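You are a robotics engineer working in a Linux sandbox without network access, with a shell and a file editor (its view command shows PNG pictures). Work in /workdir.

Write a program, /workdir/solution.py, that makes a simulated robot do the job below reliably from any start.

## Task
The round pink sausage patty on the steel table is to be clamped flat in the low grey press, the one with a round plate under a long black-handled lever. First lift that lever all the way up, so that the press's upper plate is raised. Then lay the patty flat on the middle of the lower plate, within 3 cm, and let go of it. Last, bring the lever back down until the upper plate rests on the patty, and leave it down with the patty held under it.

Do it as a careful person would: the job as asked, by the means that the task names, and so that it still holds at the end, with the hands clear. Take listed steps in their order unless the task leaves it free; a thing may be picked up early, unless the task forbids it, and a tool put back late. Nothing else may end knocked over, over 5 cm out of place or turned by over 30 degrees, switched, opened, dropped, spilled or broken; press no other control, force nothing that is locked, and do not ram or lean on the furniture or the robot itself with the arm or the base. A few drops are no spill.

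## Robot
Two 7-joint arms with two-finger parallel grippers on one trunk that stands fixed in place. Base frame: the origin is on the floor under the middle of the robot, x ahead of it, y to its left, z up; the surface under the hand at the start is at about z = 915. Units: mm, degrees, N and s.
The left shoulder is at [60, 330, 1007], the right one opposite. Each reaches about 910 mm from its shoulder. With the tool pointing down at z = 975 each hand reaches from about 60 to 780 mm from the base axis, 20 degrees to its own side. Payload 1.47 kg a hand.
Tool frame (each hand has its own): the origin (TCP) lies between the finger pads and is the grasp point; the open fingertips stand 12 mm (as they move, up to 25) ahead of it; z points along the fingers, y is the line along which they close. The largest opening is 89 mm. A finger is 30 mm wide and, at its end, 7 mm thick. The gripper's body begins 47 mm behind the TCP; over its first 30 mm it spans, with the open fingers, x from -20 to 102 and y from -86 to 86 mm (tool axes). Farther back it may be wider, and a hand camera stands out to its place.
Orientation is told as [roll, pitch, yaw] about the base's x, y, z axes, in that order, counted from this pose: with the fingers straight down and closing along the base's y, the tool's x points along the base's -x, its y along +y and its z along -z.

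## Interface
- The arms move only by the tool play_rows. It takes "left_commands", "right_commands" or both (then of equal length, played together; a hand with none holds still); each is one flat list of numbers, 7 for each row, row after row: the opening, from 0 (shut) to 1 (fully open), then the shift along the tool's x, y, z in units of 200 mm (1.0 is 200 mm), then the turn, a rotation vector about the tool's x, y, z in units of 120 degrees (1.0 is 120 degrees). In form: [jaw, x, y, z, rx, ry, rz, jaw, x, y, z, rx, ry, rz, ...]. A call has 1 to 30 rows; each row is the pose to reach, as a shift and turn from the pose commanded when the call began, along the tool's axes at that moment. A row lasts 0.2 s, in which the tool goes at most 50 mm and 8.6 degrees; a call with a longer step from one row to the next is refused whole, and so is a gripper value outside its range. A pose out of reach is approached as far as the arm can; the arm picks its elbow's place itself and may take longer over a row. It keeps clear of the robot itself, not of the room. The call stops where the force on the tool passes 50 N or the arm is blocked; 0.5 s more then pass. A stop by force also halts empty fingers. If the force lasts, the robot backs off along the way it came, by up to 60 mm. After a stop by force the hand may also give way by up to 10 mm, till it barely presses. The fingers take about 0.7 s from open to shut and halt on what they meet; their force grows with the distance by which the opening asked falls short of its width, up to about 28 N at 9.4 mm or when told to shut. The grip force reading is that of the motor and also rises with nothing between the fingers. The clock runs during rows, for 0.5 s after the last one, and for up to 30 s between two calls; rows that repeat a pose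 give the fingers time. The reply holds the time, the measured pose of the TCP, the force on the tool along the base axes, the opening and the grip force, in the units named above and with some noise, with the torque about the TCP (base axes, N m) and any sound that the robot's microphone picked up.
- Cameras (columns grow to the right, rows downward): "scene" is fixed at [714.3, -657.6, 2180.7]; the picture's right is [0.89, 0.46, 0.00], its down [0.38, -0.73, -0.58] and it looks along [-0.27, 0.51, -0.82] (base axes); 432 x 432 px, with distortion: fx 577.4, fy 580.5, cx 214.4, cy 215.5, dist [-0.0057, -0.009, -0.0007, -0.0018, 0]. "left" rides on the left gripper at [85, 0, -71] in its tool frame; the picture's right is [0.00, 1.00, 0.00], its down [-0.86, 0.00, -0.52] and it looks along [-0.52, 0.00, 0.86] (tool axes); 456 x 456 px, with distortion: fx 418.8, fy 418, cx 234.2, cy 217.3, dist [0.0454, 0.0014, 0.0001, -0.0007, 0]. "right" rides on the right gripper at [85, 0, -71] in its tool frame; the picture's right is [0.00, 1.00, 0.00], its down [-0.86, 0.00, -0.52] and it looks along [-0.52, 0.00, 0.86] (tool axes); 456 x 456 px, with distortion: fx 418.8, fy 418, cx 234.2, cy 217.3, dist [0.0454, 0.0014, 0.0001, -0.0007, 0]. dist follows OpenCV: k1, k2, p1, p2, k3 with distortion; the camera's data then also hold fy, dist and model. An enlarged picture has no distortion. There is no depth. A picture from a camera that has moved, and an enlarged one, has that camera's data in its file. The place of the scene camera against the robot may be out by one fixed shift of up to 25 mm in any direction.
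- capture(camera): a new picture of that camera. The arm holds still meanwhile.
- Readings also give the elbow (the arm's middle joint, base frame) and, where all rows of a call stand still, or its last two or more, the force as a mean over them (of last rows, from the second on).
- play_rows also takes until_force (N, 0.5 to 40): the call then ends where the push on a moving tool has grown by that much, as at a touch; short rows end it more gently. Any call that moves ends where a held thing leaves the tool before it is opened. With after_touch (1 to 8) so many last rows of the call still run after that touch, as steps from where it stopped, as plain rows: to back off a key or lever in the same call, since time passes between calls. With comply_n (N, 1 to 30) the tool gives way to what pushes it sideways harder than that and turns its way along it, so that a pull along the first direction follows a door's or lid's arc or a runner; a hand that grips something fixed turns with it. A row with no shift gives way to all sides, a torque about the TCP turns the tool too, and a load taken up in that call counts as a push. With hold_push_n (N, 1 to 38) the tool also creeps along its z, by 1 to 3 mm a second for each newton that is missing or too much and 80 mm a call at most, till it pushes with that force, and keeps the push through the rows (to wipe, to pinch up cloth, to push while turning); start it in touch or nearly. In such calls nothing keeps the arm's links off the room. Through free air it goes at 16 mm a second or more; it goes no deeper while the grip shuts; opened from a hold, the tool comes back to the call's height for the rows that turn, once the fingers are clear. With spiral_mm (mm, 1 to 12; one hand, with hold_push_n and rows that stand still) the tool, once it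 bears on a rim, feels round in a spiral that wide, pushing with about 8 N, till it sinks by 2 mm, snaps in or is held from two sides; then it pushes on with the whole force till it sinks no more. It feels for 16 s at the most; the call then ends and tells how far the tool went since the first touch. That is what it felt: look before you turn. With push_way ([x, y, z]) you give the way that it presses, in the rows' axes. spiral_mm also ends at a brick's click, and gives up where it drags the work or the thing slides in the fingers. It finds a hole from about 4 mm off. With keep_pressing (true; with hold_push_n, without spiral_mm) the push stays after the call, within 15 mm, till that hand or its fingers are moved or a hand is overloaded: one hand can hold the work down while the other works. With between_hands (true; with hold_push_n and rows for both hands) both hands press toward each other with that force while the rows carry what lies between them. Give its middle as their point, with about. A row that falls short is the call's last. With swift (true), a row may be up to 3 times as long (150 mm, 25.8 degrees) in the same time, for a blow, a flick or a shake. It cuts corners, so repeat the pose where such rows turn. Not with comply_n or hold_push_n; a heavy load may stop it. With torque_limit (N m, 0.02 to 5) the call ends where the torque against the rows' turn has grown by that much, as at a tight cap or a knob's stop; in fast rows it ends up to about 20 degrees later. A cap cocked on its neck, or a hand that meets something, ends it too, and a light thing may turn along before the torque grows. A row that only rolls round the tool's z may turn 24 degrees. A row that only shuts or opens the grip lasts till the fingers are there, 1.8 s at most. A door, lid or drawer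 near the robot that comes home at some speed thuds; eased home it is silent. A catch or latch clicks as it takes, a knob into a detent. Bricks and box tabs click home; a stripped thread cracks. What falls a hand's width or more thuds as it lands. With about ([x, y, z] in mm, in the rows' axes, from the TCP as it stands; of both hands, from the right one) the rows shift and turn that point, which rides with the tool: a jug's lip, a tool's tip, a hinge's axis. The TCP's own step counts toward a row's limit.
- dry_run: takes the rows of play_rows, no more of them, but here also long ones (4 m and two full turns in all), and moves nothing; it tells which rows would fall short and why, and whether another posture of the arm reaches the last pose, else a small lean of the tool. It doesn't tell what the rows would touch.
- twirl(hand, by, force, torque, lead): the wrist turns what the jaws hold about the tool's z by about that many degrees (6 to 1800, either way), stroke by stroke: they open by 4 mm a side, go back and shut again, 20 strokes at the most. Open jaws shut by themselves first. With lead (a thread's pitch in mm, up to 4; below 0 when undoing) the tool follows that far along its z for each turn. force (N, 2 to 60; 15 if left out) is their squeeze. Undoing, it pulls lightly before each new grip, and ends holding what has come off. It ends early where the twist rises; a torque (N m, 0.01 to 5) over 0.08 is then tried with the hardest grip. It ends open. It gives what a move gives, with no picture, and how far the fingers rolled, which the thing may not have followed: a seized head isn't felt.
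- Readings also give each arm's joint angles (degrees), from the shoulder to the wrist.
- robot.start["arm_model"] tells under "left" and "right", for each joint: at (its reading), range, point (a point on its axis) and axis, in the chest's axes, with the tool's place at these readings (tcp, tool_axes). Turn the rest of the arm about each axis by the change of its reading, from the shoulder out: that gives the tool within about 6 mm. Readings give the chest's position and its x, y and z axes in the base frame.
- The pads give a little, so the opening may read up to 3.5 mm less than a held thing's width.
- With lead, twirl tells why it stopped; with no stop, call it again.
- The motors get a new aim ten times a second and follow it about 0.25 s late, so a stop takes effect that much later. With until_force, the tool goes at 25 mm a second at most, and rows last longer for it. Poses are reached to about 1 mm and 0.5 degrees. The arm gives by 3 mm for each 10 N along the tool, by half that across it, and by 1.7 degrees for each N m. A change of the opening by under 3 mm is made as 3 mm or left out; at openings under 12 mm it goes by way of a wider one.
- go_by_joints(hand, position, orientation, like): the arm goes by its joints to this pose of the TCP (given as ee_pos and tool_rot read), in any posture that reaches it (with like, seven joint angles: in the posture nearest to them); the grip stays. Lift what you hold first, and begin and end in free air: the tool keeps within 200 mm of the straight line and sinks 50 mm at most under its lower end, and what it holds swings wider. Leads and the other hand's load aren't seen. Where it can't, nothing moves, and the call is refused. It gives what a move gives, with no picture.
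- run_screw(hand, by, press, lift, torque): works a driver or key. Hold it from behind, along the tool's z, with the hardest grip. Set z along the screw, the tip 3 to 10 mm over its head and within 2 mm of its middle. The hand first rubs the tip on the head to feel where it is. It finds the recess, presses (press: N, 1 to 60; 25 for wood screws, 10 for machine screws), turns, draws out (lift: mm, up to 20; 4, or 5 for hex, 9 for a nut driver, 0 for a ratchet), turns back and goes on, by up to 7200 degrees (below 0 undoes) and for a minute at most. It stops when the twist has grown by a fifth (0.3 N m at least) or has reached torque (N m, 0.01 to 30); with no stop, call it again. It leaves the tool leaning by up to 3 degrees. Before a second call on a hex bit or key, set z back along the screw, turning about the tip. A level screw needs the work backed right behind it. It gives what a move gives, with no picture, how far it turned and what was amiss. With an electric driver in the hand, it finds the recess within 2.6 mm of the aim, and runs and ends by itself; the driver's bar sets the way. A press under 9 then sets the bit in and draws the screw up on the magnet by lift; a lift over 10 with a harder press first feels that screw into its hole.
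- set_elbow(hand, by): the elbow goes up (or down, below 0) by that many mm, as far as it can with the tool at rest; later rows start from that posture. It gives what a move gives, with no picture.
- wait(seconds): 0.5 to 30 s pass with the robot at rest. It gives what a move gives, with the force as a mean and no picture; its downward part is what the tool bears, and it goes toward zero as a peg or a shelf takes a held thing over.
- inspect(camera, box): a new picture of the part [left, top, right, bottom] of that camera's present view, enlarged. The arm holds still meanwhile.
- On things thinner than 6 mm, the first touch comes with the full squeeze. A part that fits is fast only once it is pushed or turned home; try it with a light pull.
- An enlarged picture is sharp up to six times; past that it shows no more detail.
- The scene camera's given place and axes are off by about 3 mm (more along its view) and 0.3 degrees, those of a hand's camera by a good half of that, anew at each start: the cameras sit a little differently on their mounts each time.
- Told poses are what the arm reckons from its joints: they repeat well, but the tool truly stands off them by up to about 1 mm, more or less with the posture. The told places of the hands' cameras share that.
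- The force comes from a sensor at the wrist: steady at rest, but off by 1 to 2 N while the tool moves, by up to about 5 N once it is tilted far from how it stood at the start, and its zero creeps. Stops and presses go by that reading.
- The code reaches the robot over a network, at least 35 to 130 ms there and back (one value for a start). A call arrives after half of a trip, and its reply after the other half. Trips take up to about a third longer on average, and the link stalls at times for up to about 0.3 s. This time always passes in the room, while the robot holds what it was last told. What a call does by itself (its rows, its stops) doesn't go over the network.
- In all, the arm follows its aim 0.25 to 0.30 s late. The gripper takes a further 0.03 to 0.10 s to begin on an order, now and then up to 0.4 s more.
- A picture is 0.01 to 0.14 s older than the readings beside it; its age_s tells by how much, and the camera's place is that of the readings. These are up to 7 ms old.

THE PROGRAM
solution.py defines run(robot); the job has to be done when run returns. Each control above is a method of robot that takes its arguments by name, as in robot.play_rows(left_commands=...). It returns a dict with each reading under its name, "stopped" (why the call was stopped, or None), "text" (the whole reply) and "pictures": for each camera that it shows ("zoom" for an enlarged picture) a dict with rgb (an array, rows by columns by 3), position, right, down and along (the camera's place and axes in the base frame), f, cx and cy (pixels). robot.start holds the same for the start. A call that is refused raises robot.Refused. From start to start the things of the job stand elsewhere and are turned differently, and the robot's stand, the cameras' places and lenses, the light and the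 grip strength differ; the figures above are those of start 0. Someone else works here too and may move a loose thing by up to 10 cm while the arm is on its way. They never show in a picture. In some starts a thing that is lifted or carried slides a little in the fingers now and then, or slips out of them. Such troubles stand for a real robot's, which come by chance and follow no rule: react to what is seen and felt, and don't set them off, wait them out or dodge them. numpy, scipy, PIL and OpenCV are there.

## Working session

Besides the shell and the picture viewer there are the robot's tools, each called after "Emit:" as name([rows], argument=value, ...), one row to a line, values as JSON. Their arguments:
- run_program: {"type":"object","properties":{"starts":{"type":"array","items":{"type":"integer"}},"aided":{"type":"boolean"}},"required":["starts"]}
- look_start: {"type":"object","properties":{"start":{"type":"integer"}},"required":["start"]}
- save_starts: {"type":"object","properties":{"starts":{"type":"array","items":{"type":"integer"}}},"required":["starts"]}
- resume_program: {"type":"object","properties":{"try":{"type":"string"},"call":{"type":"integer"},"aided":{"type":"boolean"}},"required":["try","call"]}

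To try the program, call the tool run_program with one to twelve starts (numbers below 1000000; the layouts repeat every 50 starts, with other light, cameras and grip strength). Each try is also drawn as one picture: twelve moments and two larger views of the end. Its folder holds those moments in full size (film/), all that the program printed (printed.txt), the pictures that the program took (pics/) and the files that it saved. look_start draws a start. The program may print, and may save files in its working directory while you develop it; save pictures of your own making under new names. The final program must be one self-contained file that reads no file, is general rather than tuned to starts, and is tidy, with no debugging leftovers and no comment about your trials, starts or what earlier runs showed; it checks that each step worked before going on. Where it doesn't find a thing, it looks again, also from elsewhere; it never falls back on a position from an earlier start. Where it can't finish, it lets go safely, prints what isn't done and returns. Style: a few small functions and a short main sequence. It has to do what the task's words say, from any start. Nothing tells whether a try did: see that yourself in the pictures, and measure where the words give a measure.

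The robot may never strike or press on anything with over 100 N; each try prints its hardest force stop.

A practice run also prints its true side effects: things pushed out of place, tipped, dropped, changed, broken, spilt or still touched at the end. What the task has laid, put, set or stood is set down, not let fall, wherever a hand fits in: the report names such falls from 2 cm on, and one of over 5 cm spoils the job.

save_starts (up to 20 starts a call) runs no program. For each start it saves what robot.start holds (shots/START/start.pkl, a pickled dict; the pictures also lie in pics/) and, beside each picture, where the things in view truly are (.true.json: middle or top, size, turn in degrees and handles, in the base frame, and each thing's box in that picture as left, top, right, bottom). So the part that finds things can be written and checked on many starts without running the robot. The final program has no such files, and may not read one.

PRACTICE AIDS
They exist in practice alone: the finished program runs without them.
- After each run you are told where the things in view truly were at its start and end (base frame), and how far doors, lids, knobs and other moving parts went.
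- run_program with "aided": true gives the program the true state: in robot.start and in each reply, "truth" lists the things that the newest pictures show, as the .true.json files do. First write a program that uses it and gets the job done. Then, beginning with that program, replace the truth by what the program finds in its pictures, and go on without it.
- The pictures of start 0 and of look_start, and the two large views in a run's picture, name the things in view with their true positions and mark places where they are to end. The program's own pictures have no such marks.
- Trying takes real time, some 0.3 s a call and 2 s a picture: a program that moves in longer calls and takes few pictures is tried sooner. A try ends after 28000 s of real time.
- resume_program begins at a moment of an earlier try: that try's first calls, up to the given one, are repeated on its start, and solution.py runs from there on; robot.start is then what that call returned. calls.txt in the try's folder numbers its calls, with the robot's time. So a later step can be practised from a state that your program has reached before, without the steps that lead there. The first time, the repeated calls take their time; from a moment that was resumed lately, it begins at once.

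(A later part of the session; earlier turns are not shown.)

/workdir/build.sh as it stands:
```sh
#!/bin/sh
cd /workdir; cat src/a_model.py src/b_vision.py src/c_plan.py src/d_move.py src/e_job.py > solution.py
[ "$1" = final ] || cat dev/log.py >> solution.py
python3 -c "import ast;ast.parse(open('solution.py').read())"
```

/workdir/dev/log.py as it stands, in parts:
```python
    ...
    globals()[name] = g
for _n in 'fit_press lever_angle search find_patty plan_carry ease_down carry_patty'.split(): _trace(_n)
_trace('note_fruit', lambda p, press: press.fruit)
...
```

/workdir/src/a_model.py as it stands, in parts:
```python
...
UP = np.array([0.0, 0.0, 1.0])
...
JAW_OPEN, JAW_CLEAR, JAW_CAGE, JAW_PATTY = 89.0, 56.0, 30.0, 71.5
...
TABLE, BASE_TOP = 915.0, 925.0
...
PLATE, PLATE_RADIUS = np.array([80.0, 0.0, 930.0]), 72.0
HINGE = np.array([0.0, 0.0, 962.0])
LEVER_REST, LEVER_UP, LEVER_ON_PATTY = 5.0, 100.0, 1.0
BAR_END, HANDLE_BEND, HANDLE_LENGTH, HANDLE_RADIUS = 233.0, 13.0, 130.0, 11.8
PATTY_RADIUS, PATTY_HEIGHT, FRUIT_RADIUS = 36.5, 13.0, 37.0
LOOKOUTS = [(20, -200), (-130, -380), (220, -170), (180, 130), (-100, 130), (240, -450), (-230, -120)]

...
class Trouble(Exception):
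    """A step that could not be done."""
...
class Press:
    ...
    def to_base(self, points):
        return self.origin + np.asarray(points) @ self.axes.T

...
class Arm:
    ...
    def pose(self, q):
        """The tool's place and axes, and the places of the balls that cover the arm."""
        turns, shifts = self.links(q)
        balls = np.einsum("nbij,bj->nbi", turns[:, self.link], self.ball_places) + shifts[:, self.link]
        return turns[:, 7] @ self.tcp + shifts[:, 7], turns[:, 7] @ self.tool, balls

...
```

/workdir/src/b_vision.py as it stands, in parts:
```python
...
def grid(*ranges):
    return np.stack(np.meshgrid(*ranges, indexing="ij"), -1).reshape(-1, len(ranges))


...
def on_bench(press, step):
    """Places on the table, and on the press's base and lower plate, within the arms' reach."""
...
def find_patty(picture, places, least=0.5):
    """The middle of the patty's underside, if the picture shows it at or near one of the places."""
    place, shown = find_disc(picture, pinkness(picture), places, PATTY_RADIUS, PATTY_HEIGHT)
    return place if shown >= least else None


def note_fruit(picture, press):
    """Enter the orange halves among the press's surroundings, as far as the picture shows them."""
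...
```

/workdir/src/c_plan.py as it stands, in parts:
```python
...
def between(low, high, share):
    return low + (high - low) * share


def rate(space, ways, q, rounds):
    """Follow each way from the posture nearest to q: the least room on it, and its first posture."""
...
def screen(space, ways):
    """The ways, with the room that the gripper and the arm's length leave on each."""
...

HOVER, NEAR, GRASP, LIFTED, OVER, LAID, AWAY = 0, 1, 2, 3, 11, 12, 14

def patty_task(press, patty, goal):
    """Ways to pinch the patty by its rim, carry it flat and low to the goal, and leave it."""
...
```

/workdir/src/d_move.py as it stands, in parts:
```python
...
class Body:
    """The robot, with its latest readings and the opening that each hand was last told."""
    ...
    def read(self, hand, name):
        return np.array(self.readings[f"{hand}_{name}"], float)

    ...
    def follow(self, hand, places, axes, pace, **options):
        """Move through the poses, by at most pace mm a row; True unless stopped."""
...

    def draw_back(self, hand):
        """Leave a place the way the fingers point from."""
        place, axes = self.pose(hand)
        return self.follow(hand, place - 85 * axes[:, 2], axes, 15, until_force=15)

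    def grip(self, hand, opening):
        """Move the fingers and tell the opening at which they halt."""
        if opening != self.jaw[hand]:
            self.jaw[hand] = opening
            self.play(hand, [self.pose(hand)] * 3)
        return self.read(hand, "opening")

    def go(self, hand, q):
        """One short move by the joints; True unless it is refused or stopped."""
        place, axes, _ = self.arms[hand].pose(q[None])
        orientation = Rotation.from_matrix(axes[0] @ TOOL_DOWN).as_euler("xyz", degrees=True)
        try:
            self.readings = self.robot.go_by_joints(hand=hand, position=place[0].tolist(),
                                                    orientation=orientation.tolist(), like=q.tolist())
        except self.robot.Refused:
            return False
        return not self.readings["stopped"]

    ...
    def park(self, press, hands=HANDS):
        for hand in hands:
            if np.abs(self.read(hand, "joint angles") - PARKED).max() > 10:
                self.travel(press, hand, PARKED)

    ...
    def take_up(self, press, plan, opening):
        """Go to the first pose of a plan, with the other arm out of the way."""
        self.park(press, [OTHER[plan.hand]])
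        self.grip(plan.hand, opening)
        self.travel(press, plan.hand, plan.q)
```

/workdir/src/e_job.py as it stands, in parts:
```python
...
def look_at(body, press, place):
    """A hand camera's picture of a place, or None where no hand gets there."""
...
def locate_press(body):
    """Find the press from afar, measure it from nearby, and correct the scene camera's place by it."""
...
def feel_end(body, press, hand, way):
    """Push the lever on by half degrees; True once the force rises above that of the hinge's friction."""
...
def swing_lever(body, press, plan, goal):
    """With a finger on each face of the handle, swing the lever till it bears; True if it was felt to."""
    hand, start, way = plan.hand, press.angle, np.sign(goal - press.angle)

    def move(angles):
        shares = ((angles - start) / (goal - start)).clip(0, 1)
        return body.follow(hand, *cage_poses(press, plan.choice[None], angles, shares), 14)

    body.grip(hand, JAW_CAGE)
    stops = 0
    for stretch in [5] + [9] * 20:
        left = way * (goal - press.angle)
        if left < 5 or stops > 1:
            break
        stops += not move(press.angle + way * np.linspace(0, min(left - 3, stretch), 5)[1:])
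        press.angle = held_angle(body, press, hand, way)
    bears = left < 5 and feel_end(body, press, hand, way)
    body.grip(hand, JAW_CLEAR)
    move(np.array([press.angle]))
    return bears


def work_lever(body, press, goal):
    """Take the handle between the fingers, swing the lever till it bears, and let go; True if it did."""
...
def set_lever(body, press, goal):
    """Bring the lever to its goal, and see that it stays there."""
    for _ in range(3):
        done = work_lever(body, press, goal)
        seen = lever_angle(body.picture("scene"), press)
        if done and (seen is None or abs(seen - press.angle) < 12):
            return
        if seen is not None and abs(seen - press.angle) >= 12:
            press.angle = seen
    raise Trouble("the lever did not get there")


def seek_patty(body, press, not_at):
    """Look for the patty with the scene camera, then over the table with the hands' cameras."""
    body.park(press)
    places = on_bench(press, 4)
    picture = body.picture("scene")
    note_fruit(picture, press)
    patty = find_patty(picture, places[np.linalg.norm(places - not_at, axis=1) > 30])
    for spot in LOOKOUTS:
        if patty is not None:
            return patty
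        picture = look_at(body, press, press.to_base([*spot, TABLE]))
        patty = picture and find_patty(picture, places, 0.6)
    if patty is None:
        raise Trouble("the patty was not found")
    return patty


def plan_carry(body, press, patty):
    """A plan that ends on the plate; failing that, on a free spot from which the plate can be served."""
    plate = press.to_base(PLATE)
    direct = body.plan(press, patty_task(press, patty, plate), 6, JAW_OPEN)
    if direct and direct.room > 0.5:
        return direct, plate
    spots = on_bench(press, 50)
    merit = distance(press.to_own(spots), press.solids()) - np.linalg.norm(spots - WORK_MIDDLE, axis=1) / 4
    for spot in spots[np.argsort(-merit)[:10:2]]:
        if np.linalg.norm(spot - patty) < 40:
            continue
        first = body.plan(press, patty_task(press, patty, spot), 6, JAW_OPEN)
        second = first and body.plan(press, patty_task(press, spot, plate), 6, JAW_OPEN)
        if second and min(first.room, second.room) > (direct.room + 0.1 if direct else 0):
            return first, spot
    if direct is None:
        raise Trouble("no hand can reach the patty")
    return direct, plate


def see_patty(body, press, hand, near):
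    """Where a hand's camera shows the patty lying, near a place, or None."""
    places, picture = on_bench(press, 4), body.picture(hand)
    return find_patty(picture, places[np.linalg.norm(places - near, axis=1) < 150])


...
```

```bash
cd /workdir && sed -E 's/q \[[^]]*\]//' runs/011_start2/printed.txt | cut -c1-170
```

```text
#1 play n1 194.2 l [315.3, -13.8, 1000.0] [74.8, -17.2, 175.9] F [0.3, -3.4, 15.9] op 33.2 7.9   LEVER 96.7
#2 play n1 195.0 l [315.4, -13.7, 1000.2] [74.5, -17.4, 176.1] F [2.4, -4.8, 10.5] op 32.5 5.7   LEVER 96.7
#3 play n1 195.8 l [315.4, -13.7, 1000.4] [74.3, -17.5, 176.3] F [3.7, -5.7, 6.3] op 32.0 4.3   LEVER 96.8
#4 play n1 196.6 l [315.0, -12.9, 1001.1] [74.2, -17.6, 176.3] F [3.0, -3.9, 4.6] op 31.2 2.5   LEVER 96.8
#5 play n1 197.4 l [313.6, -12.0, 1002.0] [74.1, -17.6, 176.2] F [1.7, -1.2, 2.2] op 30.8 1.1   LEVER 96.8
#6 play n1 198.2 l [313.3, -10.4, 1003.8] [74.0, -17.7, 176.1] F [-0.3, 0.6, 0.0] op 30.4 0.0   LEVER 96.8
#7 play n3 199.6 l [313.6, -10.9, 1004.2] [74.1, -17.6, 176.1] F [-0.1, 0.5, 0.0] op 40.4 0.1   LEVER 96.8
#8 wait  202.2 r [81.8, -329.7, 1354.7] [0.1, 20.0, -179.9] F [-0.6, -0.3, 0.1] op 88.8 0.1   LEVER 96.8
#9 capture {'camera': 'scene'} (' lever', 96.8, [481.0, -15.0, 973.0]) (' patty', None, [567.0, -15.0, 936.0])
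#10 play n3 203.7 l [313.6, -10.9, 1004.2] [74.1, -17.6, 176.1] F [-0.1, 0.5, 0.1] op 30.4 0.1   LEVER 96.8
#11 play n1 204.5 l [313.8, -11.2, 1002.4] [74.1, -17.6, 176.1] F [-0.1, 0.3, 1.6] op 30.8 0.3   LEVER 96.8
#12 play n1 205.3 l [314.3, -11.4, 1001.8] [74.3, -17.6, 176.1] F [-0.6, 0.2, 5.7] op 31.2 1.7   LEVER 96.8
#13 play n1 206.1 l [314.7, -12.0, 1000.8] [74.4, -17.5, 176.0] F [-0.7, 0.2, 8.8] op 32.0 3.7   LEVER 96.8
#14 play n1 206.9 l [315.1, -12.3, 1000.2] [74.6, -17.3, 175.9] F [-0.9, -0.1, 12.7] op 32.5 5.7   LEVER 96.9
#15 play n1 207.7 l [315.0, -12.2, 999.7] [74.7, -17.3, 175.9] F [-0.8, -0.2, 15.0] op 32.8 6.9   LEVER 96.9
#16 play n1 209.1 l [315.3, -12.6, 998.7] [75.1, -17.0, 175.7] F [-1.5, 0.1, 18.6] op 32.5 9.1   LEVER 97.0
#17 play n1 209.9 l [315.6, -13.0, 996.8] [75.1, -17.0, 175.7] F [-1.8, 0.1, 19.1] op 32.8 8.9   LEVER 97.4
#18 play n1 210.7 l [315.3, -13.1, 994.3] [75.1, -16.9, 175.7] F [-1.8, -2.2, 19.5] op 32.8 9.0   LEVER 97.7
#19 play n1 211.5 l [315.1, -13.0, 991.1] [75.1, -16.6, 175.6] F [-2.4, -1.2, 18.8] op 32.8 9.2   LEVER 98.3
#20 play n1 212.3 l [315.0, -13.1, 989.6] [75.1, -16.5, 175.6] F [-2.3, -1.6, 20.1] op 32.8 9.5   LEVER 98.5
#21 play n1 213.1 l [314.6, -13.1, 987.3] [75.1, -16.2, 175.7] F [-2.6, -1.5, 20.7] op 32.8 9.3   LEVER 98.9
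#22 play n1 213.9 l [314.5, -13.2, 985.3] [75.1, -16.0, 175.6] F [-3.1, -1.3, 21.4] op 33.2 10.0   LEVER 99.2
#23 play n1 214.7 l [314.7, -13.4, 985.4] [74.9, -16.1, 175.9] F [-2.4, -1.3, 16.8] op 32.5 8.0   LEVER 99.3
#24 play n1 215.5 l [314.7, -13.4, 985.6] [74.7, -16.4, 176.0] F [0.7, -3.6, 12.7] op 31.6 5.5   LEVER 99.3
#25 play n1 216.2 l [315.0, -13.5, 986.3] [74.4, -16.9, 176.2] F [3.0, -5.1, 7.1] op 30.8 4.0   LEVER 99.3
#26 play n1 217.1 l [314.1, -12.9, 986.7] [74.3, -17.1, 176.2] F [2.5, -3.6, 4.3] op 30.4 2.7   LEVER 99.4
#27 play n1 218.4 l [313.9, -11.1, 987.5] [74.1, -17.4, 176.3] F [1.7, 0.3, 2.0] op 30.4 1.3   LEVER 99.3
#28 play n1 219.2 l [313.4, -11.2, 988.4] [74.0, -17.5, 176.2] F [-0.3, 0.5, 0.0] op 30.0 0.0   LEVER 99.3
#29 play n1 220.0 l [313.2, -11.3, 992.1] [74.0, -17.5, 176.2] F [-0.1, 0.5, -0.2] op 30.0 0.1   LEVER 99.2
#30 play n3 221.4 l [313.2, -11.3, 992.2] [74.0, -17.5, 176.2] F [0.0, 0.4, -0.1] op 40.0 0.0   LEVER 99.2
#31 wait  224.0 r [81.8, -329.7, 1354.7] [0.1, 20.0, -179.9] F [-0.6, -0.2, 0.4] op 88.8 0.0   LEVER 99.2
#32 capture {'camera': 'scene'} (' lever', 99.2, [480.0, -15.0, 966.0]) (' patty', None, [567.0, -15.0, 936.0])
#33 play n3 225.4 l [313.2, -11.3, 992.1] [74.0, -17.5, 176.2] F [0.0, 0.4, -0.2] op 30.0 0.1   LEVER 99.2
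#34 play n1 226.2 l [313.1, -11.3, 988.7] [74.0, -17.5, 176.2] F [-0.1, 0.3, 0.1] op 30.0 0.0   LEVER 99.2
#35 play n1 227.0 l [313.5, -11.5, 988.1] [74.1, -17.3, 176.2] F [-0.3, 0.2, 2.7] op 30.4 1.5   LEVER 99.3
#36 play n1 227.8 l [314.3, -11.8, 987.2] [74.3, -17.0, 176.1] F [-0.9, 0.5, 6.3] op 31.2 3.4   LEVER 99.3
#37 play n1 228.6 l [314.5, -12.0, 986.7] [74.4, -16.9, 176.1] F [-1.0, 0.3, 8.7] op 31.6 4.1   LEVER 99.3
#38 play n1 229.4 l [314.9, -12.4, 985.9] [74.6, -16.5, 176.0] F [-0.7, -0.4, 12.0] op 32.0 5.5   LEVER 99.3
#39 play n1 230.2 l [315.0, -12.6, 985.3] [74.7, -16.3, 176.0] F [-2.0, 0.4, 15.5] op 32.8 7.4   LEVER 99.3
#40 play n1 231.6 l [315.4, -12.7, 984.0] [74.8, -16.0, 175.8] F [-2.2, -1.6, 19.3] op 33.5 9.0   LEVER 99.4
#41 play n1 232.3 l [315.4, -12.9, 983.3] [74.9, -15.9, 175.7] F [-3.0, -1.2, 22.3] op 34.0 10.4   LEVER 99.5
#42 play n1 233.2 l [315.5, -13.1, 981.4] [75.0, -15.7, 175.6] F [-3.7, -0.7, 23.7] op 34.0 11.0   LEVER 99.8
#43 play n1 233.9 l [315.6, -13.0, 980.1] [75.1, -15.5, 175.6] F [-3.9, -0.7, 25.5] op 34.4 11.6   LEVER 100.0
#44 play n1 234.7 l [315.8, -13.3, 978.9] [75.2, -15.4, 175.6] F [-3.6, -1.1, 27.6] op 34.8 12.9   LEVER 100.1
#45 play n1 235.5 l [315.6, -13.5, 978.0] [75.3, -15.3, 175.5] F [-4.7, -0.5, 30.7] op 35.2 14.4   LEVER 100.2
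#46 play n1 236.3 l [315.8, -13.6, 976.5] [75.4, -15.1, 175.5] F [-5.0, -0.3, 32.7] op 35.6 15.2   LEVER 100.4
#47 play n1 237.1 l [316.4, -13.8, 975.2] [75.5, -15.0, 175.5] F [-4.3, -0.9, 34.6] op 36.0 16.4   LEVER 100.6
#48 play n1 237.9 l [316.4, -13.7, 975.3] [75.3, -15.1, 175.5] F [-2.4, -2.4, 30.2] op 35.2 14.5   LEVER 100.6
#49 play n1 238.7 l [316.4, -13.8, 975.7] [75.1, -15.4, 175.6] F [-0.9, -3.4, 26.1] op 34.8 12.9   LEVER 100.6
#50 play n1 239.5 l [316.4, -13.7, 976.0] [74.9, -15.6, 175.7] F [-1.4, -2.7, 22.8] op 34.0 11.2   LEVER 100.7
#51 play n1 240.3 l [316.4, -13.7, 976.5] [74.7, -16.0, 175.7] F [0.6, -4.1, 18.2] op 33.5 9.4   LEVER 100.6
#52 play n1 241.1 l [316.5, -14.0, 977.1] [74.6, -16.3, 175.8] F [2.4, -5.3, 13.9] op 32.8 7.1   LEVER 100.6
#53 play n1 241.9 l [316.4, -14.1, 977.5] [74.4, -16.6, 175.9] F [3.7, -6.3, 10.0] op 32.5 6.1   LEVER 100.6
#54 play n1 242.7 l [316.4, -13.8, 978.5] [74.3, -16.8, 176.0] F [4.3, -6.1, 7.3] op 32.0 4.2   LEVER 100.5
#55 play n1 243.5 l [315.5, -12.8, 980.0] [74.3, -17.0, 176.0] F [3.2, -4.5, 5.3] op 31.6 3.3   LEVER 100.4
#56 play n1 244.3 l [314.5, -12.1, 981.5] [74.2, -17.1, 176.1] F [1.6, -1.3, 3.7] op 30.8 1.8   LEVER 100.3
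#57 play n1 245.1 l [314.1, -12.1, 982.3] [74.1, -17.3, 176.1] F [1.5, -1.2, 1.9] op 30.8 1.6   LEVER 100.2
#58 play n3 246.5 l [313.6, -11.2, 981.4] [74.1, -17.3, 176.1] F [0.0, 0.4, 0.0] op 49.6 0.1   LEVER 99.8
#59 wait  249.1 r [81.8, -329.7, 1354.7] [0.1, 20.0, -179.9] F [-0.4, -0.5, 0.2] op 88.8 0.1   LEVER 99.8
#60 capture {'camera': 'scene'} (' lever', 99.8, [480.0, -15.0, 964.0]) (' patty', None, [567.0, -15.0, 936.0])
```

```bash
cd /workdir && cp -r src src_bak2 && python3 - <<'E'
import re
p='src/e_job.py'; s=open(p).read()
s=s.replace('''    bears = left < 5 and feel_end(body, press, hand, way)
    body.grip(hand, JAW_CLEAR)
    move(np.array([press.angle]))
    return bears
''','''    bears = left < 5 and feel_end(body, press, hand, way)
    for _ in range(8):
        move(np.array([press.angle]))
        if body.read(hand, "opening") < JAW_CAGE + 1:
            break
    return bears
''').replace('''"""With a finger on each face of the handle, swing the lever till it bears; True if it was felt to."""''',
'''"""With a finger on each face of the handle, swing the lever till it bears, and ease off; True if it bore."""''')
s=s.replace('''    body.grip(hand, JAW_CLEAR)
    body.draw_back(hand)
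    body.park(press)
    return bears''','''    body.let_go(hand, JAW_CLEAR)
    body.park(press)
    return bears''')
s=s.replace('''    raise Trouble("the lever did not get there")''','''    raise Trouble(f"the lever stands at about {press.angle:.0f} degrees, not at {goal:.0f}")''')
a=s.index('def seek_patty'); b=s.index('def plan_carry')
s=s[:a]+'''def seek_patty(body, press, missed_at):
    """Look for the patty with the scene camera, then over the table with the hands' cameras."""
    body.park(press)
    picture, places = body.picture("scene"), on_bench(press, 4)
    note_fruit(picture, press)
    patty = find_patty(picture, places[np.linalg.norm(places - missed_at, axis=1) > 30])
    for spot in [missed_at, *press.to_base(LOOKOUTS)]:
        if patty is None:
            picture = look_at(body, press, spot)
            patty = picture and find_patty(picture, places, 0.6)
    if patty is None:
        raise Trouble("the patty was not found")
    return patty


'''+s[b:]
a=s.index('def see_patty')
s=s[:a]+'''def see_patty(picture, press, near):
    """Where a hand camera's picture shows the patty lying, near a place, or None."""
    places = on_bench(press, 4)
    return find_patty(picture, places[np.linalg.norm(places - near, axis=1) < 200])


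def home_in(body, press, plan, patty, goal):
    """Come down toward the patty in two looks. Gives its place and the plan fitted to it, if that serves."""
    hand, space = plan.hand, body.space(press, plan.hand, JAW_OPEN)
    for look in range(2):
        picture = body.picture(hand)
        if look == 0:
            note_fruit(picture, press)
        planned, patty = patty, see_patty(picture, press, patty)
        if patty is None or np.linalg.norm(patty - planned) > 20:
            return None
        ways = screen(space, patty_task(press, patty, goal)(plan.choice[None]))
        if rate(space, ways, body.read(hand, "joint angles")[None], 10)[0][0] < min(0.4, plan.room / 2):
            return None
        plan = plan._replace(places=ways.places[0])
        body.follow(hand, plan.places[NEAR], plan.axes[NEAR], 15)
    return plan


def ease_down(body, hand, place, axes):
    """Move the last stretch slowly, and stop at a touch; True if that was at the place."""
    for _ in range(2):
        body.follow(hand, place, axes, 2, until_force=4)
        if np.linalg.norm(body.pose(hand)[0] - place) < 5:
            return True
    return False


def holds_patty(body, hand):
    return body.read(hand, "opening") > JAW_PATTY + 0.7


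def pinch_patty(body, plan):
    """Lower the open fingers round the patty and close them lightly; True if it is between them."""
    hand, places, axes = plan.hand, plan.places, plan.axes
    body.follow(hand, between(places[NEAR], places[GRASP], 0.5), axes[GRASP], 5, until_force=4)
    if not ease_down(body, hand, places[GRASP], axes[GRASP]):
        return False
    body.grip(hand, JAW_PATTY)
    return holds_patty(body, hand)


def carry_patty(body, plan, goal):
    """Carry the held patty over the goal and lower it; if the way is barred, lower it where it is."""
    hand, places, axes = plan.hand, plan.places, plan.axes
    if (body.follow(hand, places[LIFTED], axes[LIFTED], 8)
            and body.follow(hand, places[LIFTED + 1:OVER + 1], axes[LIFTED + 1:OVER + 1], 20)):
        expected, steps = goal + places[OVER] - places[LAID], np.arange(-24, 25, 3)
        held = find_patty(body.picture(hand), expected + grid(steps, steps, [0]), 0.35)
        shift = 0 if held is None else expected - held
        body.follow(hand, places[OVER] + shift, axes[OVER], 8)
        end = places[LAID] + shift - 2 * UP
    else:
        end = np.r_[body.pose(hand)[0][:2], places[LAID, 2] - goal[2] + TABLE]
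    if holds_patty(body, hand):
        ease_down(body, hand, end, body.pose(hand)[1])


def lay_patty(body, press):
    """Get the patty onto the middle of the lower plate, and see it lying there."""
    plate = expected = press.to_base(PLATE)
    patty, press.patty = press.patty, None
    for _ in range(12):
        if patty is None:
            patty = seek_patty(body, press, expected)
        if np.linalg.norm(patty - plate) < 15:
            return
        plan, goal = plan_carry(body, press, patty)
        hand, expected = plan.hand, patty
        body.take_up(press, plan, JAW_OPEN)
        fitted = home_in(body, press, plan, patty, goal)
        if fitted is None:
            body.follow(hand, plan.places[HOVER], plan.axes[HOVER], 15)
        else:
            if pinch_patty(body, fitted):
                carry_patty(body, fitted, goal)
            expected = np.r_[body.pose(hand)[0][:2], TABLE]
            body.let_go(hand, JAW_OPEN)
        patty = see_patty(body.picture(hand), press, expected)
    raise Trouble("the patty is not on the plate")


def is_clamped(body, press):
    """The lever came to bear before the plates met, and the patty shows nowhere else."""
    places = on_bench(press, 4)
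    beside = places[np.linalg.norm(places - press.to_base(PLATE), axis=1) > 30]
    press.patty = find_patty(body.picture("scene"), beside, 0.6)
    return press.patty is None and press.angle > LEVER_EMPTY + 0.5


def run(robot):
    body = Body(robot)
    try:
        press = locate_press(body)
        for _ in range(3):
            set_lever(body, press, LEVER_UP)
            lay_patty(body, press)
            set_lever(body, press, LEVER_ON_PATTY)
            if is_clamped(body, press):
                return
        raise Trouble("it did not stay under the upper plate")
    except (Trouble, robot.Refused) as trouble:
        print("The patty is not clamped in the press:", trouble)
'''
open(p,'w').write(s)
p='src/d_move.py'; s=open(p).read()
a=s.index('    def draw_back'); b=s.index('    def grip')
s=s[:a]+s[b:]
s=s.replace('''    def go(self, hand, q):''','''    def let_go(self, hand, opening):
        """Open the fingers and draw them back along their own length."""
        self.grip(hand, opening)
        place, axes = self.pose(hand)
        for _ in range(3):
            if self.follow(hand, place - 85 * axes[:, 2], axes, 15, until_force=15):
                return

    def go(self, hand, q):''')
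open(p,'w').write(s)
p='src/a_model.py'; s=open(p).read()
s=s.replace('LEVER_REST, LEVER_UP, LEVER_ON_PATTY = 5.0, 100.0, 1.0','LEVER_REST, LEVER_UP, LEVER_ON_PATTY, LEVER_EMPTY = 5.0, 100.0, 1.0, -2.0')
s=s.replace('LOOKOUTS = [(20, -200), (-130, -380), (220, -170), (180, 130), (-100, 130), (240, -450), (-230, -120)]',
'LOOKOUTS = [(u, v, TABLE) for u, v in\n            ((20, -200), (-130, -380), (220, -170), (180, 130), (-100, 130), (240, -450), (-230, -120))]')
open(p,'w').write(s)
p='src/c_plan.py'; s=open(p).read()
s=s.replace('HOVER, NEAR, GRASP, LIFTED, OVER, LAID, AWAY = 0, 1, 2, 3, 11, 12, 14','HOVER, NEAR, GRASP, LIFTED, OVER, LAID = 0, 1, 2, 3, 11, 12')
open(p,'w').write(s)
p='dev/log.py'; s=open(p).read()
s=s.replace("plan_carry ease_down carry_patty'","plan_carry ease_down pinch_patty carry_patty home_in is_clamped'")
open(p,'w').write(s)
E
./build.sh
```

```text
(no output)
```

Emit:
run_program(starts=[0,1,3,4,5,6,7,22,23,30,41,49])

```text
start 0: the program ran to its end; ended at 262 s after 185 calls; force stops 0; side effects: none; picture: runs/012_start0/film.png
truly, at the start (base frame, mm): tortilla press lever middle [398.0, -71.0, 978.0], turned to 95.0 degrees (shut 0.0, open 102.0); sausage patty middle [648.0, 218.0, 921.0], turned 73.0 degrees; tortilla press plate top [481.0, -78.0, 930.0], turned -95.0 degrees; can opener head middle [488.0, -419.0, 1147.0], slid to 0.0 (shut 0.0, open 85.0); citrus press lever middle [625.0, 332.0, 1294.0], turned to -0.0 degrees (shut 0.0, open 110.0); can opener crank middle [479.0, -473.0, 1274.0], turned to 0.0 degrees (shut 0.0, open 360.0); orange half middle [490.0, 196.0, 933.0], turned -95.0 degrees; juice glass middle [390.0, 522.0, 958.0], turned -95.0 degrees; orange half middle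 [507.0, 108.0, 933.0], turned -95.0 degrees
truly, at the end (base frame, mm): tortilla press lever middle [397.0, -71.0, 966.0], turned to 99.2 degrees (shut 0.0, open 102.0); sausage patty middle [481.0, -76.0, 937.0], turned 19.0 degrees; tortilla press plate top [481.0, -78.0, 930.0], turned -95.0 degrees; can opener crank middle [479.0, -473.0, 1274.0], turned to 0.0 degrees (shut 0.0, open 360.0)
truly, parts that move: tortilla press lever turns from 0 (shut) to 102 (open) degrees: 95 at the start, -0 to 100 on the way, 99.2 at the end; can opener head slides from 0 (shut) to 85 (open) mm: 0 at the start, 0 to 0 on the way, 0 at the end; citrus press lever turns from 0 (shut) to 110 (open) degrees: -0 at the start, -0 to -0 on the way, -0 at the end; can opener crank turns from 0 (shut) to 360 (open) degrees: 0 at the start, 0 to 0 on the way, 0 at the end
[235.5, -49.4, 1004.9] [78.6, -19.3, 162.7] F [2.5, 0.9, 10.4] op 32.0 5.0 q [-11 -23  42 154  98  88 -25] 
#167 play n1 241.3 l [235.0, -49.4, 1002.4] [78.8, -18.7, 162.9] F [2.5, 0.4, 10.5] op 32.0 5.1 q [-11 -23  42 155  99  88 -26] 
#168 play n1 242.1 l [234.6, -49.4, 999.9] [78.7, -18.6, 162.8] F [2.6, 0.6, 10.5] op 32.0 5.6 q [-11 -23  42 155  99  88 -27] 
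#169 play n1 242.8 l [234.4, -49.5, 997.2] [78.6, -17.7, 162.7] F [3.0, 0.4, 10.5] op 32.0 5.3 q [-11 -22  42 155  99  87 -28] 
#170 play n1 243.6 l [234.0, -49.3, 993.8] [78.6, -17.7, 162.7] F [2.5, 0.9, 10.5] op 32.0 4.5 q [-11 -22  43 155  99  87 -29] 
#171 play n1 244.4 l [233.9, -49.4, 990.8] [78.4, -16.9, 163.0] F [2.6, 1.1, 10.5] op 32.0 5.3 q [-11 -22  43 155  99  86 -30] 
#172 play n1 245.2 l [233.5, -49.3, 988.4] [78.2, -16.7, 162.9] F [2.8, 1.2, 10.7] op 32.0 4.9 q [-11 -22  43 155  99  86 -30] 
#173 play n1 246.0 l [233.4, -49.6, 985.4] [78.1, -15.9, 162.7] F [3.1, 0.9, 10.8] op 32.4 5.9 q [-11 -21  43 155  99  86 -32] 
#174 play n1 246.8 l [233.2, -49.6, 983.3] [78.4, -15.3, 162.9] F [2.5, 0.8, 12.6] op 32.4 6.0 q [-11 -21  43 156 100  86 -33] 
#175 play n1 247.6 l [233.4, -49.7, 982.1] [78.2, -14.7, 162.7] F [1.2, 2.4, 16.7] op 33.1 8.7 q [-11 -20  44 156  99  85 -34] 
#176 play n1 248.4 l [233.4, -49.0, 982.9] [76.8, -16.5, 162.9] F [2.8, -0.5, 6.7] op 31.6 3.7 q [-11 -21  43 155  98  85 -30] 
#177 play n1 249.2 l [231.2, -49.0, 985.2] [76.8, -16.6, 162.5] F [1.9, -0.4, 2.1] op 30.8 1.5 q [-11 -22  43 155  98  86 -30] 
#178 play n3 250.6 l [230.2, -48.6, 984.6] [76.8, -16.6, 162.5] F [0.5, 0.8, -0.2] op 55.8 0.0 q [-10 -22  43 155  98  86 -30] 
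#179 play n6 254.6 l [261.2, 29.1, 1003.0] [76.9, -16.5, 162.5] F [0.6, 0.8, 0.2] op 55.8 0.0 q [-18 -24  32 155  82  97 -30] 
#180 go_b dq1 257.1 l [260.9, 55.1, 1065.3] [58.1, -11.6, 151.5] F [0.4, 0.5, -0.1] op 55.8 0.0 q [-19 -28  29 137  62 105 -23] 
#181 go_b dq2 258.3 l [266.7, 112.5, 1129.7] [32.6, -10.9, 151.6] F [0.0, 0.5, -0.3] op 55.8 0.0 q [-16 -32  24 119  40 111 -15] 
#182 go_b dq1 259.7 l [212.9, 211.6, 1231.5] [1.1, 7.7, 169.3] F [0.0, 0.4, 0.1] op 55.8 0.0 q [ -6 -53  14 110  14 113   0] 
#183 go_b dq0 261.9 l [81.6, 329.6, 1355.2] [0.0, 20.1, 179.9] F [0.0, 0.1, -0.2] op 55.8 0.1 q [  0 -55   0  80   0 135   0] 
>> work_lever True angle 0.3 [3.6s]
#184 capture {'camera': 'scene'}
>> lever_angle 2.0  [0.0s]
#185 capture {'camera': 'scene'}
   disc [562.7 456.4 915. ] 0.28
>> find_patty None  [0.6s]
>> is_clamped True  [0.6s]

start 1: the program ran to its end; ended at 195 s after 134 calls; force stops 0; side effects: none; picture: runs/012_start1/film.png
truly, at the start (base frame, mm): tortilla press lever middle [443.0, -81.0, 978.0], turned to 95.0 degrees (shut 0.0, open 102.0); sausage patty middle [602.0, 131.0, 921.0], turned 95.0 degrees; tortilla press plate top [527.0, -84.0, 930.0], turned -91.0 degrees; citrus press lever middle [647.0, 334.0, 1294.0], turned to -0.0 degrees (shut 0.0, open 110.0); juice glass middle [401.0, 510.0, 958.0], turned -91.0 degrees; orange half middle [487.0, 191.0, 933.0], turned -91.0 degrees; orange half middle [509.0, 104.0, 933.0], turned -91.0 degrees; can opener crank middle [548.0, -478.0, 1274.0], turned to 0.0 degrees (shut 0.0, open 360.0); can opener head middle [553.0, -424.0, 1147.0], slid to 0.0 (shut 0.0, open 85.0)
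truly, at the end (base frame, mm): tortilla press lever middle [442.0, -81.0, 966.0], turned to 99.3 degrees (shut 0.0, open 102.0); sausage patty middle [527.0, -82.0, 936.0], turned 85.0 degrees; tortilla press plate top [527.0, -84.0, 930.0], turned -91.0 degrees
truly, parts that move: tortilla press lever turns from 0 (shut) to 102 (open) degrees: 95 at the start, -0 to 100.2 on the way, 99.3 at the end; citrus press lever turns from 0 (shut) to 110 (open) degrees: -0 at the start, -0 to -0 on the way, -0 at the end; can opener crank turns from 0 (shut) to 360 (open) degrees: 0 at the start, 0 to 0 on the way, 0 at the end; can opener head slides from 0 (shut) to 85 (open) mm: 0 at the start, 0 to 0 on the way, 0 at the end; rolling pin drawer slides from 0 (shut) to 338 (open) mm: 0 at the start, 0 to 0 on the way, 0 at the end; scoop drawer slides from 0 (shut) to 338 (open) mm: 0 at the start, 0 to 0 on the way, 0 at the end
, -71.1, 1001.9] [80.1, -18.0, 167.7] F [0.3, 0.7, 8.9] op 32.0 5.0 q [  9 -11  25 149 100  75 -30] 
#116 play n1 176.1 l [279.1, -71.1, 999.0] [79.7, -17.3, 168.0] F [0.7, 0.9, 8.7] op 32.0 4.4 q [  9 -11  25 149 100  74 -30] 
#117 play n1 176.9 l [278.6, -71.0, 996.1] [79.7, -17.2, 167.9] F [-0.1, 1.2, 8.8] op 32.0 4.6 q [  9 -11  25 149 101  74 -31] 
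#118 play n1 177.7 l [278.4, -71.3, 993.2] [79.6, -16.8, 167.7] F [0.0, -1.0, 8.9] op 32.0 5.3 q [  9 -10  25 149 100  74 -32] 
#119 play n1 178.5 l [278.1, -71.2, 989.9] [79.5, -16.2, 168.0] F [0.4, 1.3, 8.5] op 32.0 4.8 q [  9 -10  25 150 101  73 -33] 
#120 play n1 179.5 l [277.9, -71.1, 987.3] [79.4, -15.6, 167.8] F [0.4, -1.3, 8.2] op 32.0 4.4 q [  9 -10  25 150 101  73 -34] 
#121 play n1 180.3 l [277.8, -71.2, 984.8] [79.5, -15.0, 167.9] F [-0.5, 0.1, 9.8] op 32.0 6.0 q [  9 -10  25 150 101  73 -35] 
#122 play n1 181.1 l [277.7, -71.2, 982.9] [79.4, -14.8, 167.9] F [-0.9, 0.8, 11.5] op 32.5 6.1 q [  9  -9  26 150 101  73 -36] 
#123 play n1 181.8 l [277.7, -71.0, 981.5] [79.4, -13.9, 167.9] F [-1.2, 1.3, 14.2] op 32.8 7.4 q [  9  -9  26 150 102  73 -37] 
#124 play n1 183.2 l [277.7, -71.4, 979.8] [79.7, -13.5, 167.8] F [-1.2, 0.9, 17.8] op 33.7 9.5 q [  9  -9  26 150 102  73 -38] 
#125 play n1 184.0 l [277.5, -70.9, 980.7] [77.5, -15.4, 168.2] F [-0.3, -0.3, 8.7] op 32.0 4.8 q [  9 -10  26 150 100  72 -34] 
#126 play n1 184.8 l [277.3, -71.0, 982.7] [78.1, -15.7, 168.3] F [1.3, -2.3, 2.2] op 31.3 1.9 q [  9 -10  26 150 100  72 -34] 
#127 play n1 185.6 l [276.7, -70.8, 984.2] [78.5, -15.2, 167.5] F [0.2, -2.3, 1.2] op 30.8 1.5 q [  9 -10  25 150 100  73 -34] 
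#128 play n3 186.9 l [276.4, -70.1, 983.7] [78.2, -15.2, 167.6] F [-1.1, -0.7, -1.1] op 55.6 0.0 q [  9 -10  25 150 100  72 -34] 
#129 play n6 190.9 l [298.4, 9.8, 1000.0] [78.2, -15.2, 167.7] F [-1.4, -0.6, -0.9] op 55.9 0.0 q [  2 -16  15 152  86  84 -32] 
#130 go_b dq0 192.3 l [276.9, 57.5, 1147.0] [56.2, 1.1, 149.8] F [-1.1, -0.4, -1.3] op 55.9 0.0 q [  1 -29  10 128  58 101 -21] 
#131 go_b dq1 193.6 l [220.5, 180.5, 1260.8] [21.3, 6.1, 152.7] F [-0.3, 0.1, -0.8] op 55.6 0.1 q [  2 -42   4 104  28 117 -10] 
#132 go_b dq0 195.0 l [79.6, 330.0, 1356.2] [0.4, 20.2, -179.8] F [0.3, 0.1, 0.7] op 55.6 0.1 q [  0 -55   0  80   0 135   0] 
>> work_lever True angle -0.0 [3.6s]
#133 capture {'camera': 'scene'}
>> lever_angle 0.5  [0.0s]
#134 capture {'camera': 'scene'}
   disc [559.3 152.4 915. ] 0.28
>> find_patty None  [0.4s]
>> is_clamped True  [0.4s]

start 3: the program ran to its end; ended at 192 s after 132 calls; force stops 0; side effects: none; picture: runs/012_start3/film.png
truly, at the start (base frame, mm): tortilla press lever middle [435.0, -21.0, 978.0], turned to 95.0 degrees (shut 0.0, open 102.0); sausage patty middle [403.0, 116.0, 921.0], turned -78.0 degrees; tortilla press plate top [519.0, -12.0, 930.0], turned -84.0 degrees; citrus press lever middle [588.0, 416.0, 1294.0], turned to -0.0 degrees (shut 0.0, open 110.0); can opener head middle [586.0, -348.0, 1147.0], slid to 0.0 (shut 0.0, open 85.0); orange half middle [472.0, 257.0, 933.0], turned -84.0 degrees; orange half middle [504.0, 174.0, 933.0], turned -84.0 degrees; juice glass middle [323.0, 561.0, 958.0], turned -84.0 degrees
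truly, at the end (base frame, mm): tortilla press lever middle [435.0, -21.0, 966.0], turned to 99.3 degrees (shut 0.0, open 102.0); sausage patty middle [519.0, -13.0, 936.0], turned -56.0 degrees; tortilla press plate top [519.0, -12.0, 930.0], turned -84.0 degrees
truly, parts that move: tortilla press lever turns from 0 (shut) to 102 (open) degrees: 95 at the start, 0 to 100 on the way, 99.3 at the end; citrus press lever turns from 0 (shut) to 110 (open) degrees: -0 at the start, -0 to -0 on the way, -0 at the end; can opener head slides from 0 (shut) to 85 (open) mm: 0 at the start, 0 to 0 on the way, 0 at the end; rolling pin drawer slides from 0 (shut) to 338 (open) mm: 0 at the start, 0 to 0 on the way, 0 at the end
.8, -32.1, 998.8] [70.2, -20.5, 171.9] F [3.5, -1.7, 7.6] op 31.5 4.1 q [ 65 -22 -30 152  82  55 -17] 
#114 play n1 172.2 l [278.2, -32.2, 995.5] [70.1, -20.1, 172.1] F [1.8, -1.3, 7.8] op 31.5 4.0 q [ 65 -22 -30 152  82  54 -18] 
#115 play n1 173.0 l [278.2, -32.3, 993.1] [70.0, -19.6, 171.8] F [2.1, -1.7, 7.9] op 31.5 3.7 q [ 65 -21 -30 152  82  54 -19] 
#116 play n1 173.8 l [277.9, -32.2, 989.9] [69.7, -19.0, 172.1] F [1.8, -1.8, 8.0] op 31.5 4.2 q [ 65 -21 -30 153  83  54 -20] 
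#117 play n1 174.7 l [277.7, -32.2, 987.6] [69.7, -18.5, 172.3] F [1.8, -1.2, 7.9] op 31.5 3.8 q [ 65 -21 -30 153  84  53 -21] 
#118 play n1 175.5 l [277.3, -32.2, 984.7] [69.6, -18.1, 172.0] F [1.6, -1.0, 8.4] op 31.5 4.0 q [ 65 -21 -30 153  84  54 -22] 
#119 play n1 176.3 l [277.4, -32.3, 982.4] [69.6, -17.6, 172.2] F [1.5, -0.9, 9.1] op 31.5 4.4 q [ 65 -21 -30 153  84  53 -23] 
#120 play n1 177.1 l [277.3, -32.6, 981.1] [69.1, -17.2, 172.4] F [1.7, -1.1, 9.9] op 32.1 4.5 q [ 65 -21 -29 153  84  53 -23] 
#121 play n1 177.9 l [277.5, -33.0, 979.6] [69.4, -16.6, 171.9] F [1.2, -1.0, 12.7] op 32.4 5.8 q [ 65 -20 -30 153  85  53 -24] 
#122 play n1 178.8 l [277.5, -33.5, 978.3] [69.2, -16.2, 172.1] F [1.9, -1.2, 15.5] op 32.7 7.6 q [ 65 -20 -30 153  85  53 -24] 
#123 play n1 179.6 l [277.0, -33.1, 978.6] [67.6, -18.6, 172.4] F [3.1, -7.3, 7.9] op 32.1 5.2 q [ 65 -20 -29 153  83  53 -20] 
#124 play n1 180.4 l [276.9, -31.5, 981.3] [68.4, -18.4, 171.8] F [1.9, -5.4, 4.8] op 31.2 2.9 q [ 65 -20 -30 153  82  54 -21] 
#125 play n1 181.2 l [277.0, -31.4, 981.8] [68.3, -18.5, 171.7] F [0.6, -2.2, 3.0] op 30.9 1.5 q [ 65 -20 -30 153  82  54 -20] 
#126 play n3 182.6 l [276.9, -30.0, 980.3] [68.0, -18.6, 171.8] F [0.0, 0.0, 0.3] op 55.5 0.1 q [ 64 -20 -30 153  82  54 -20] 
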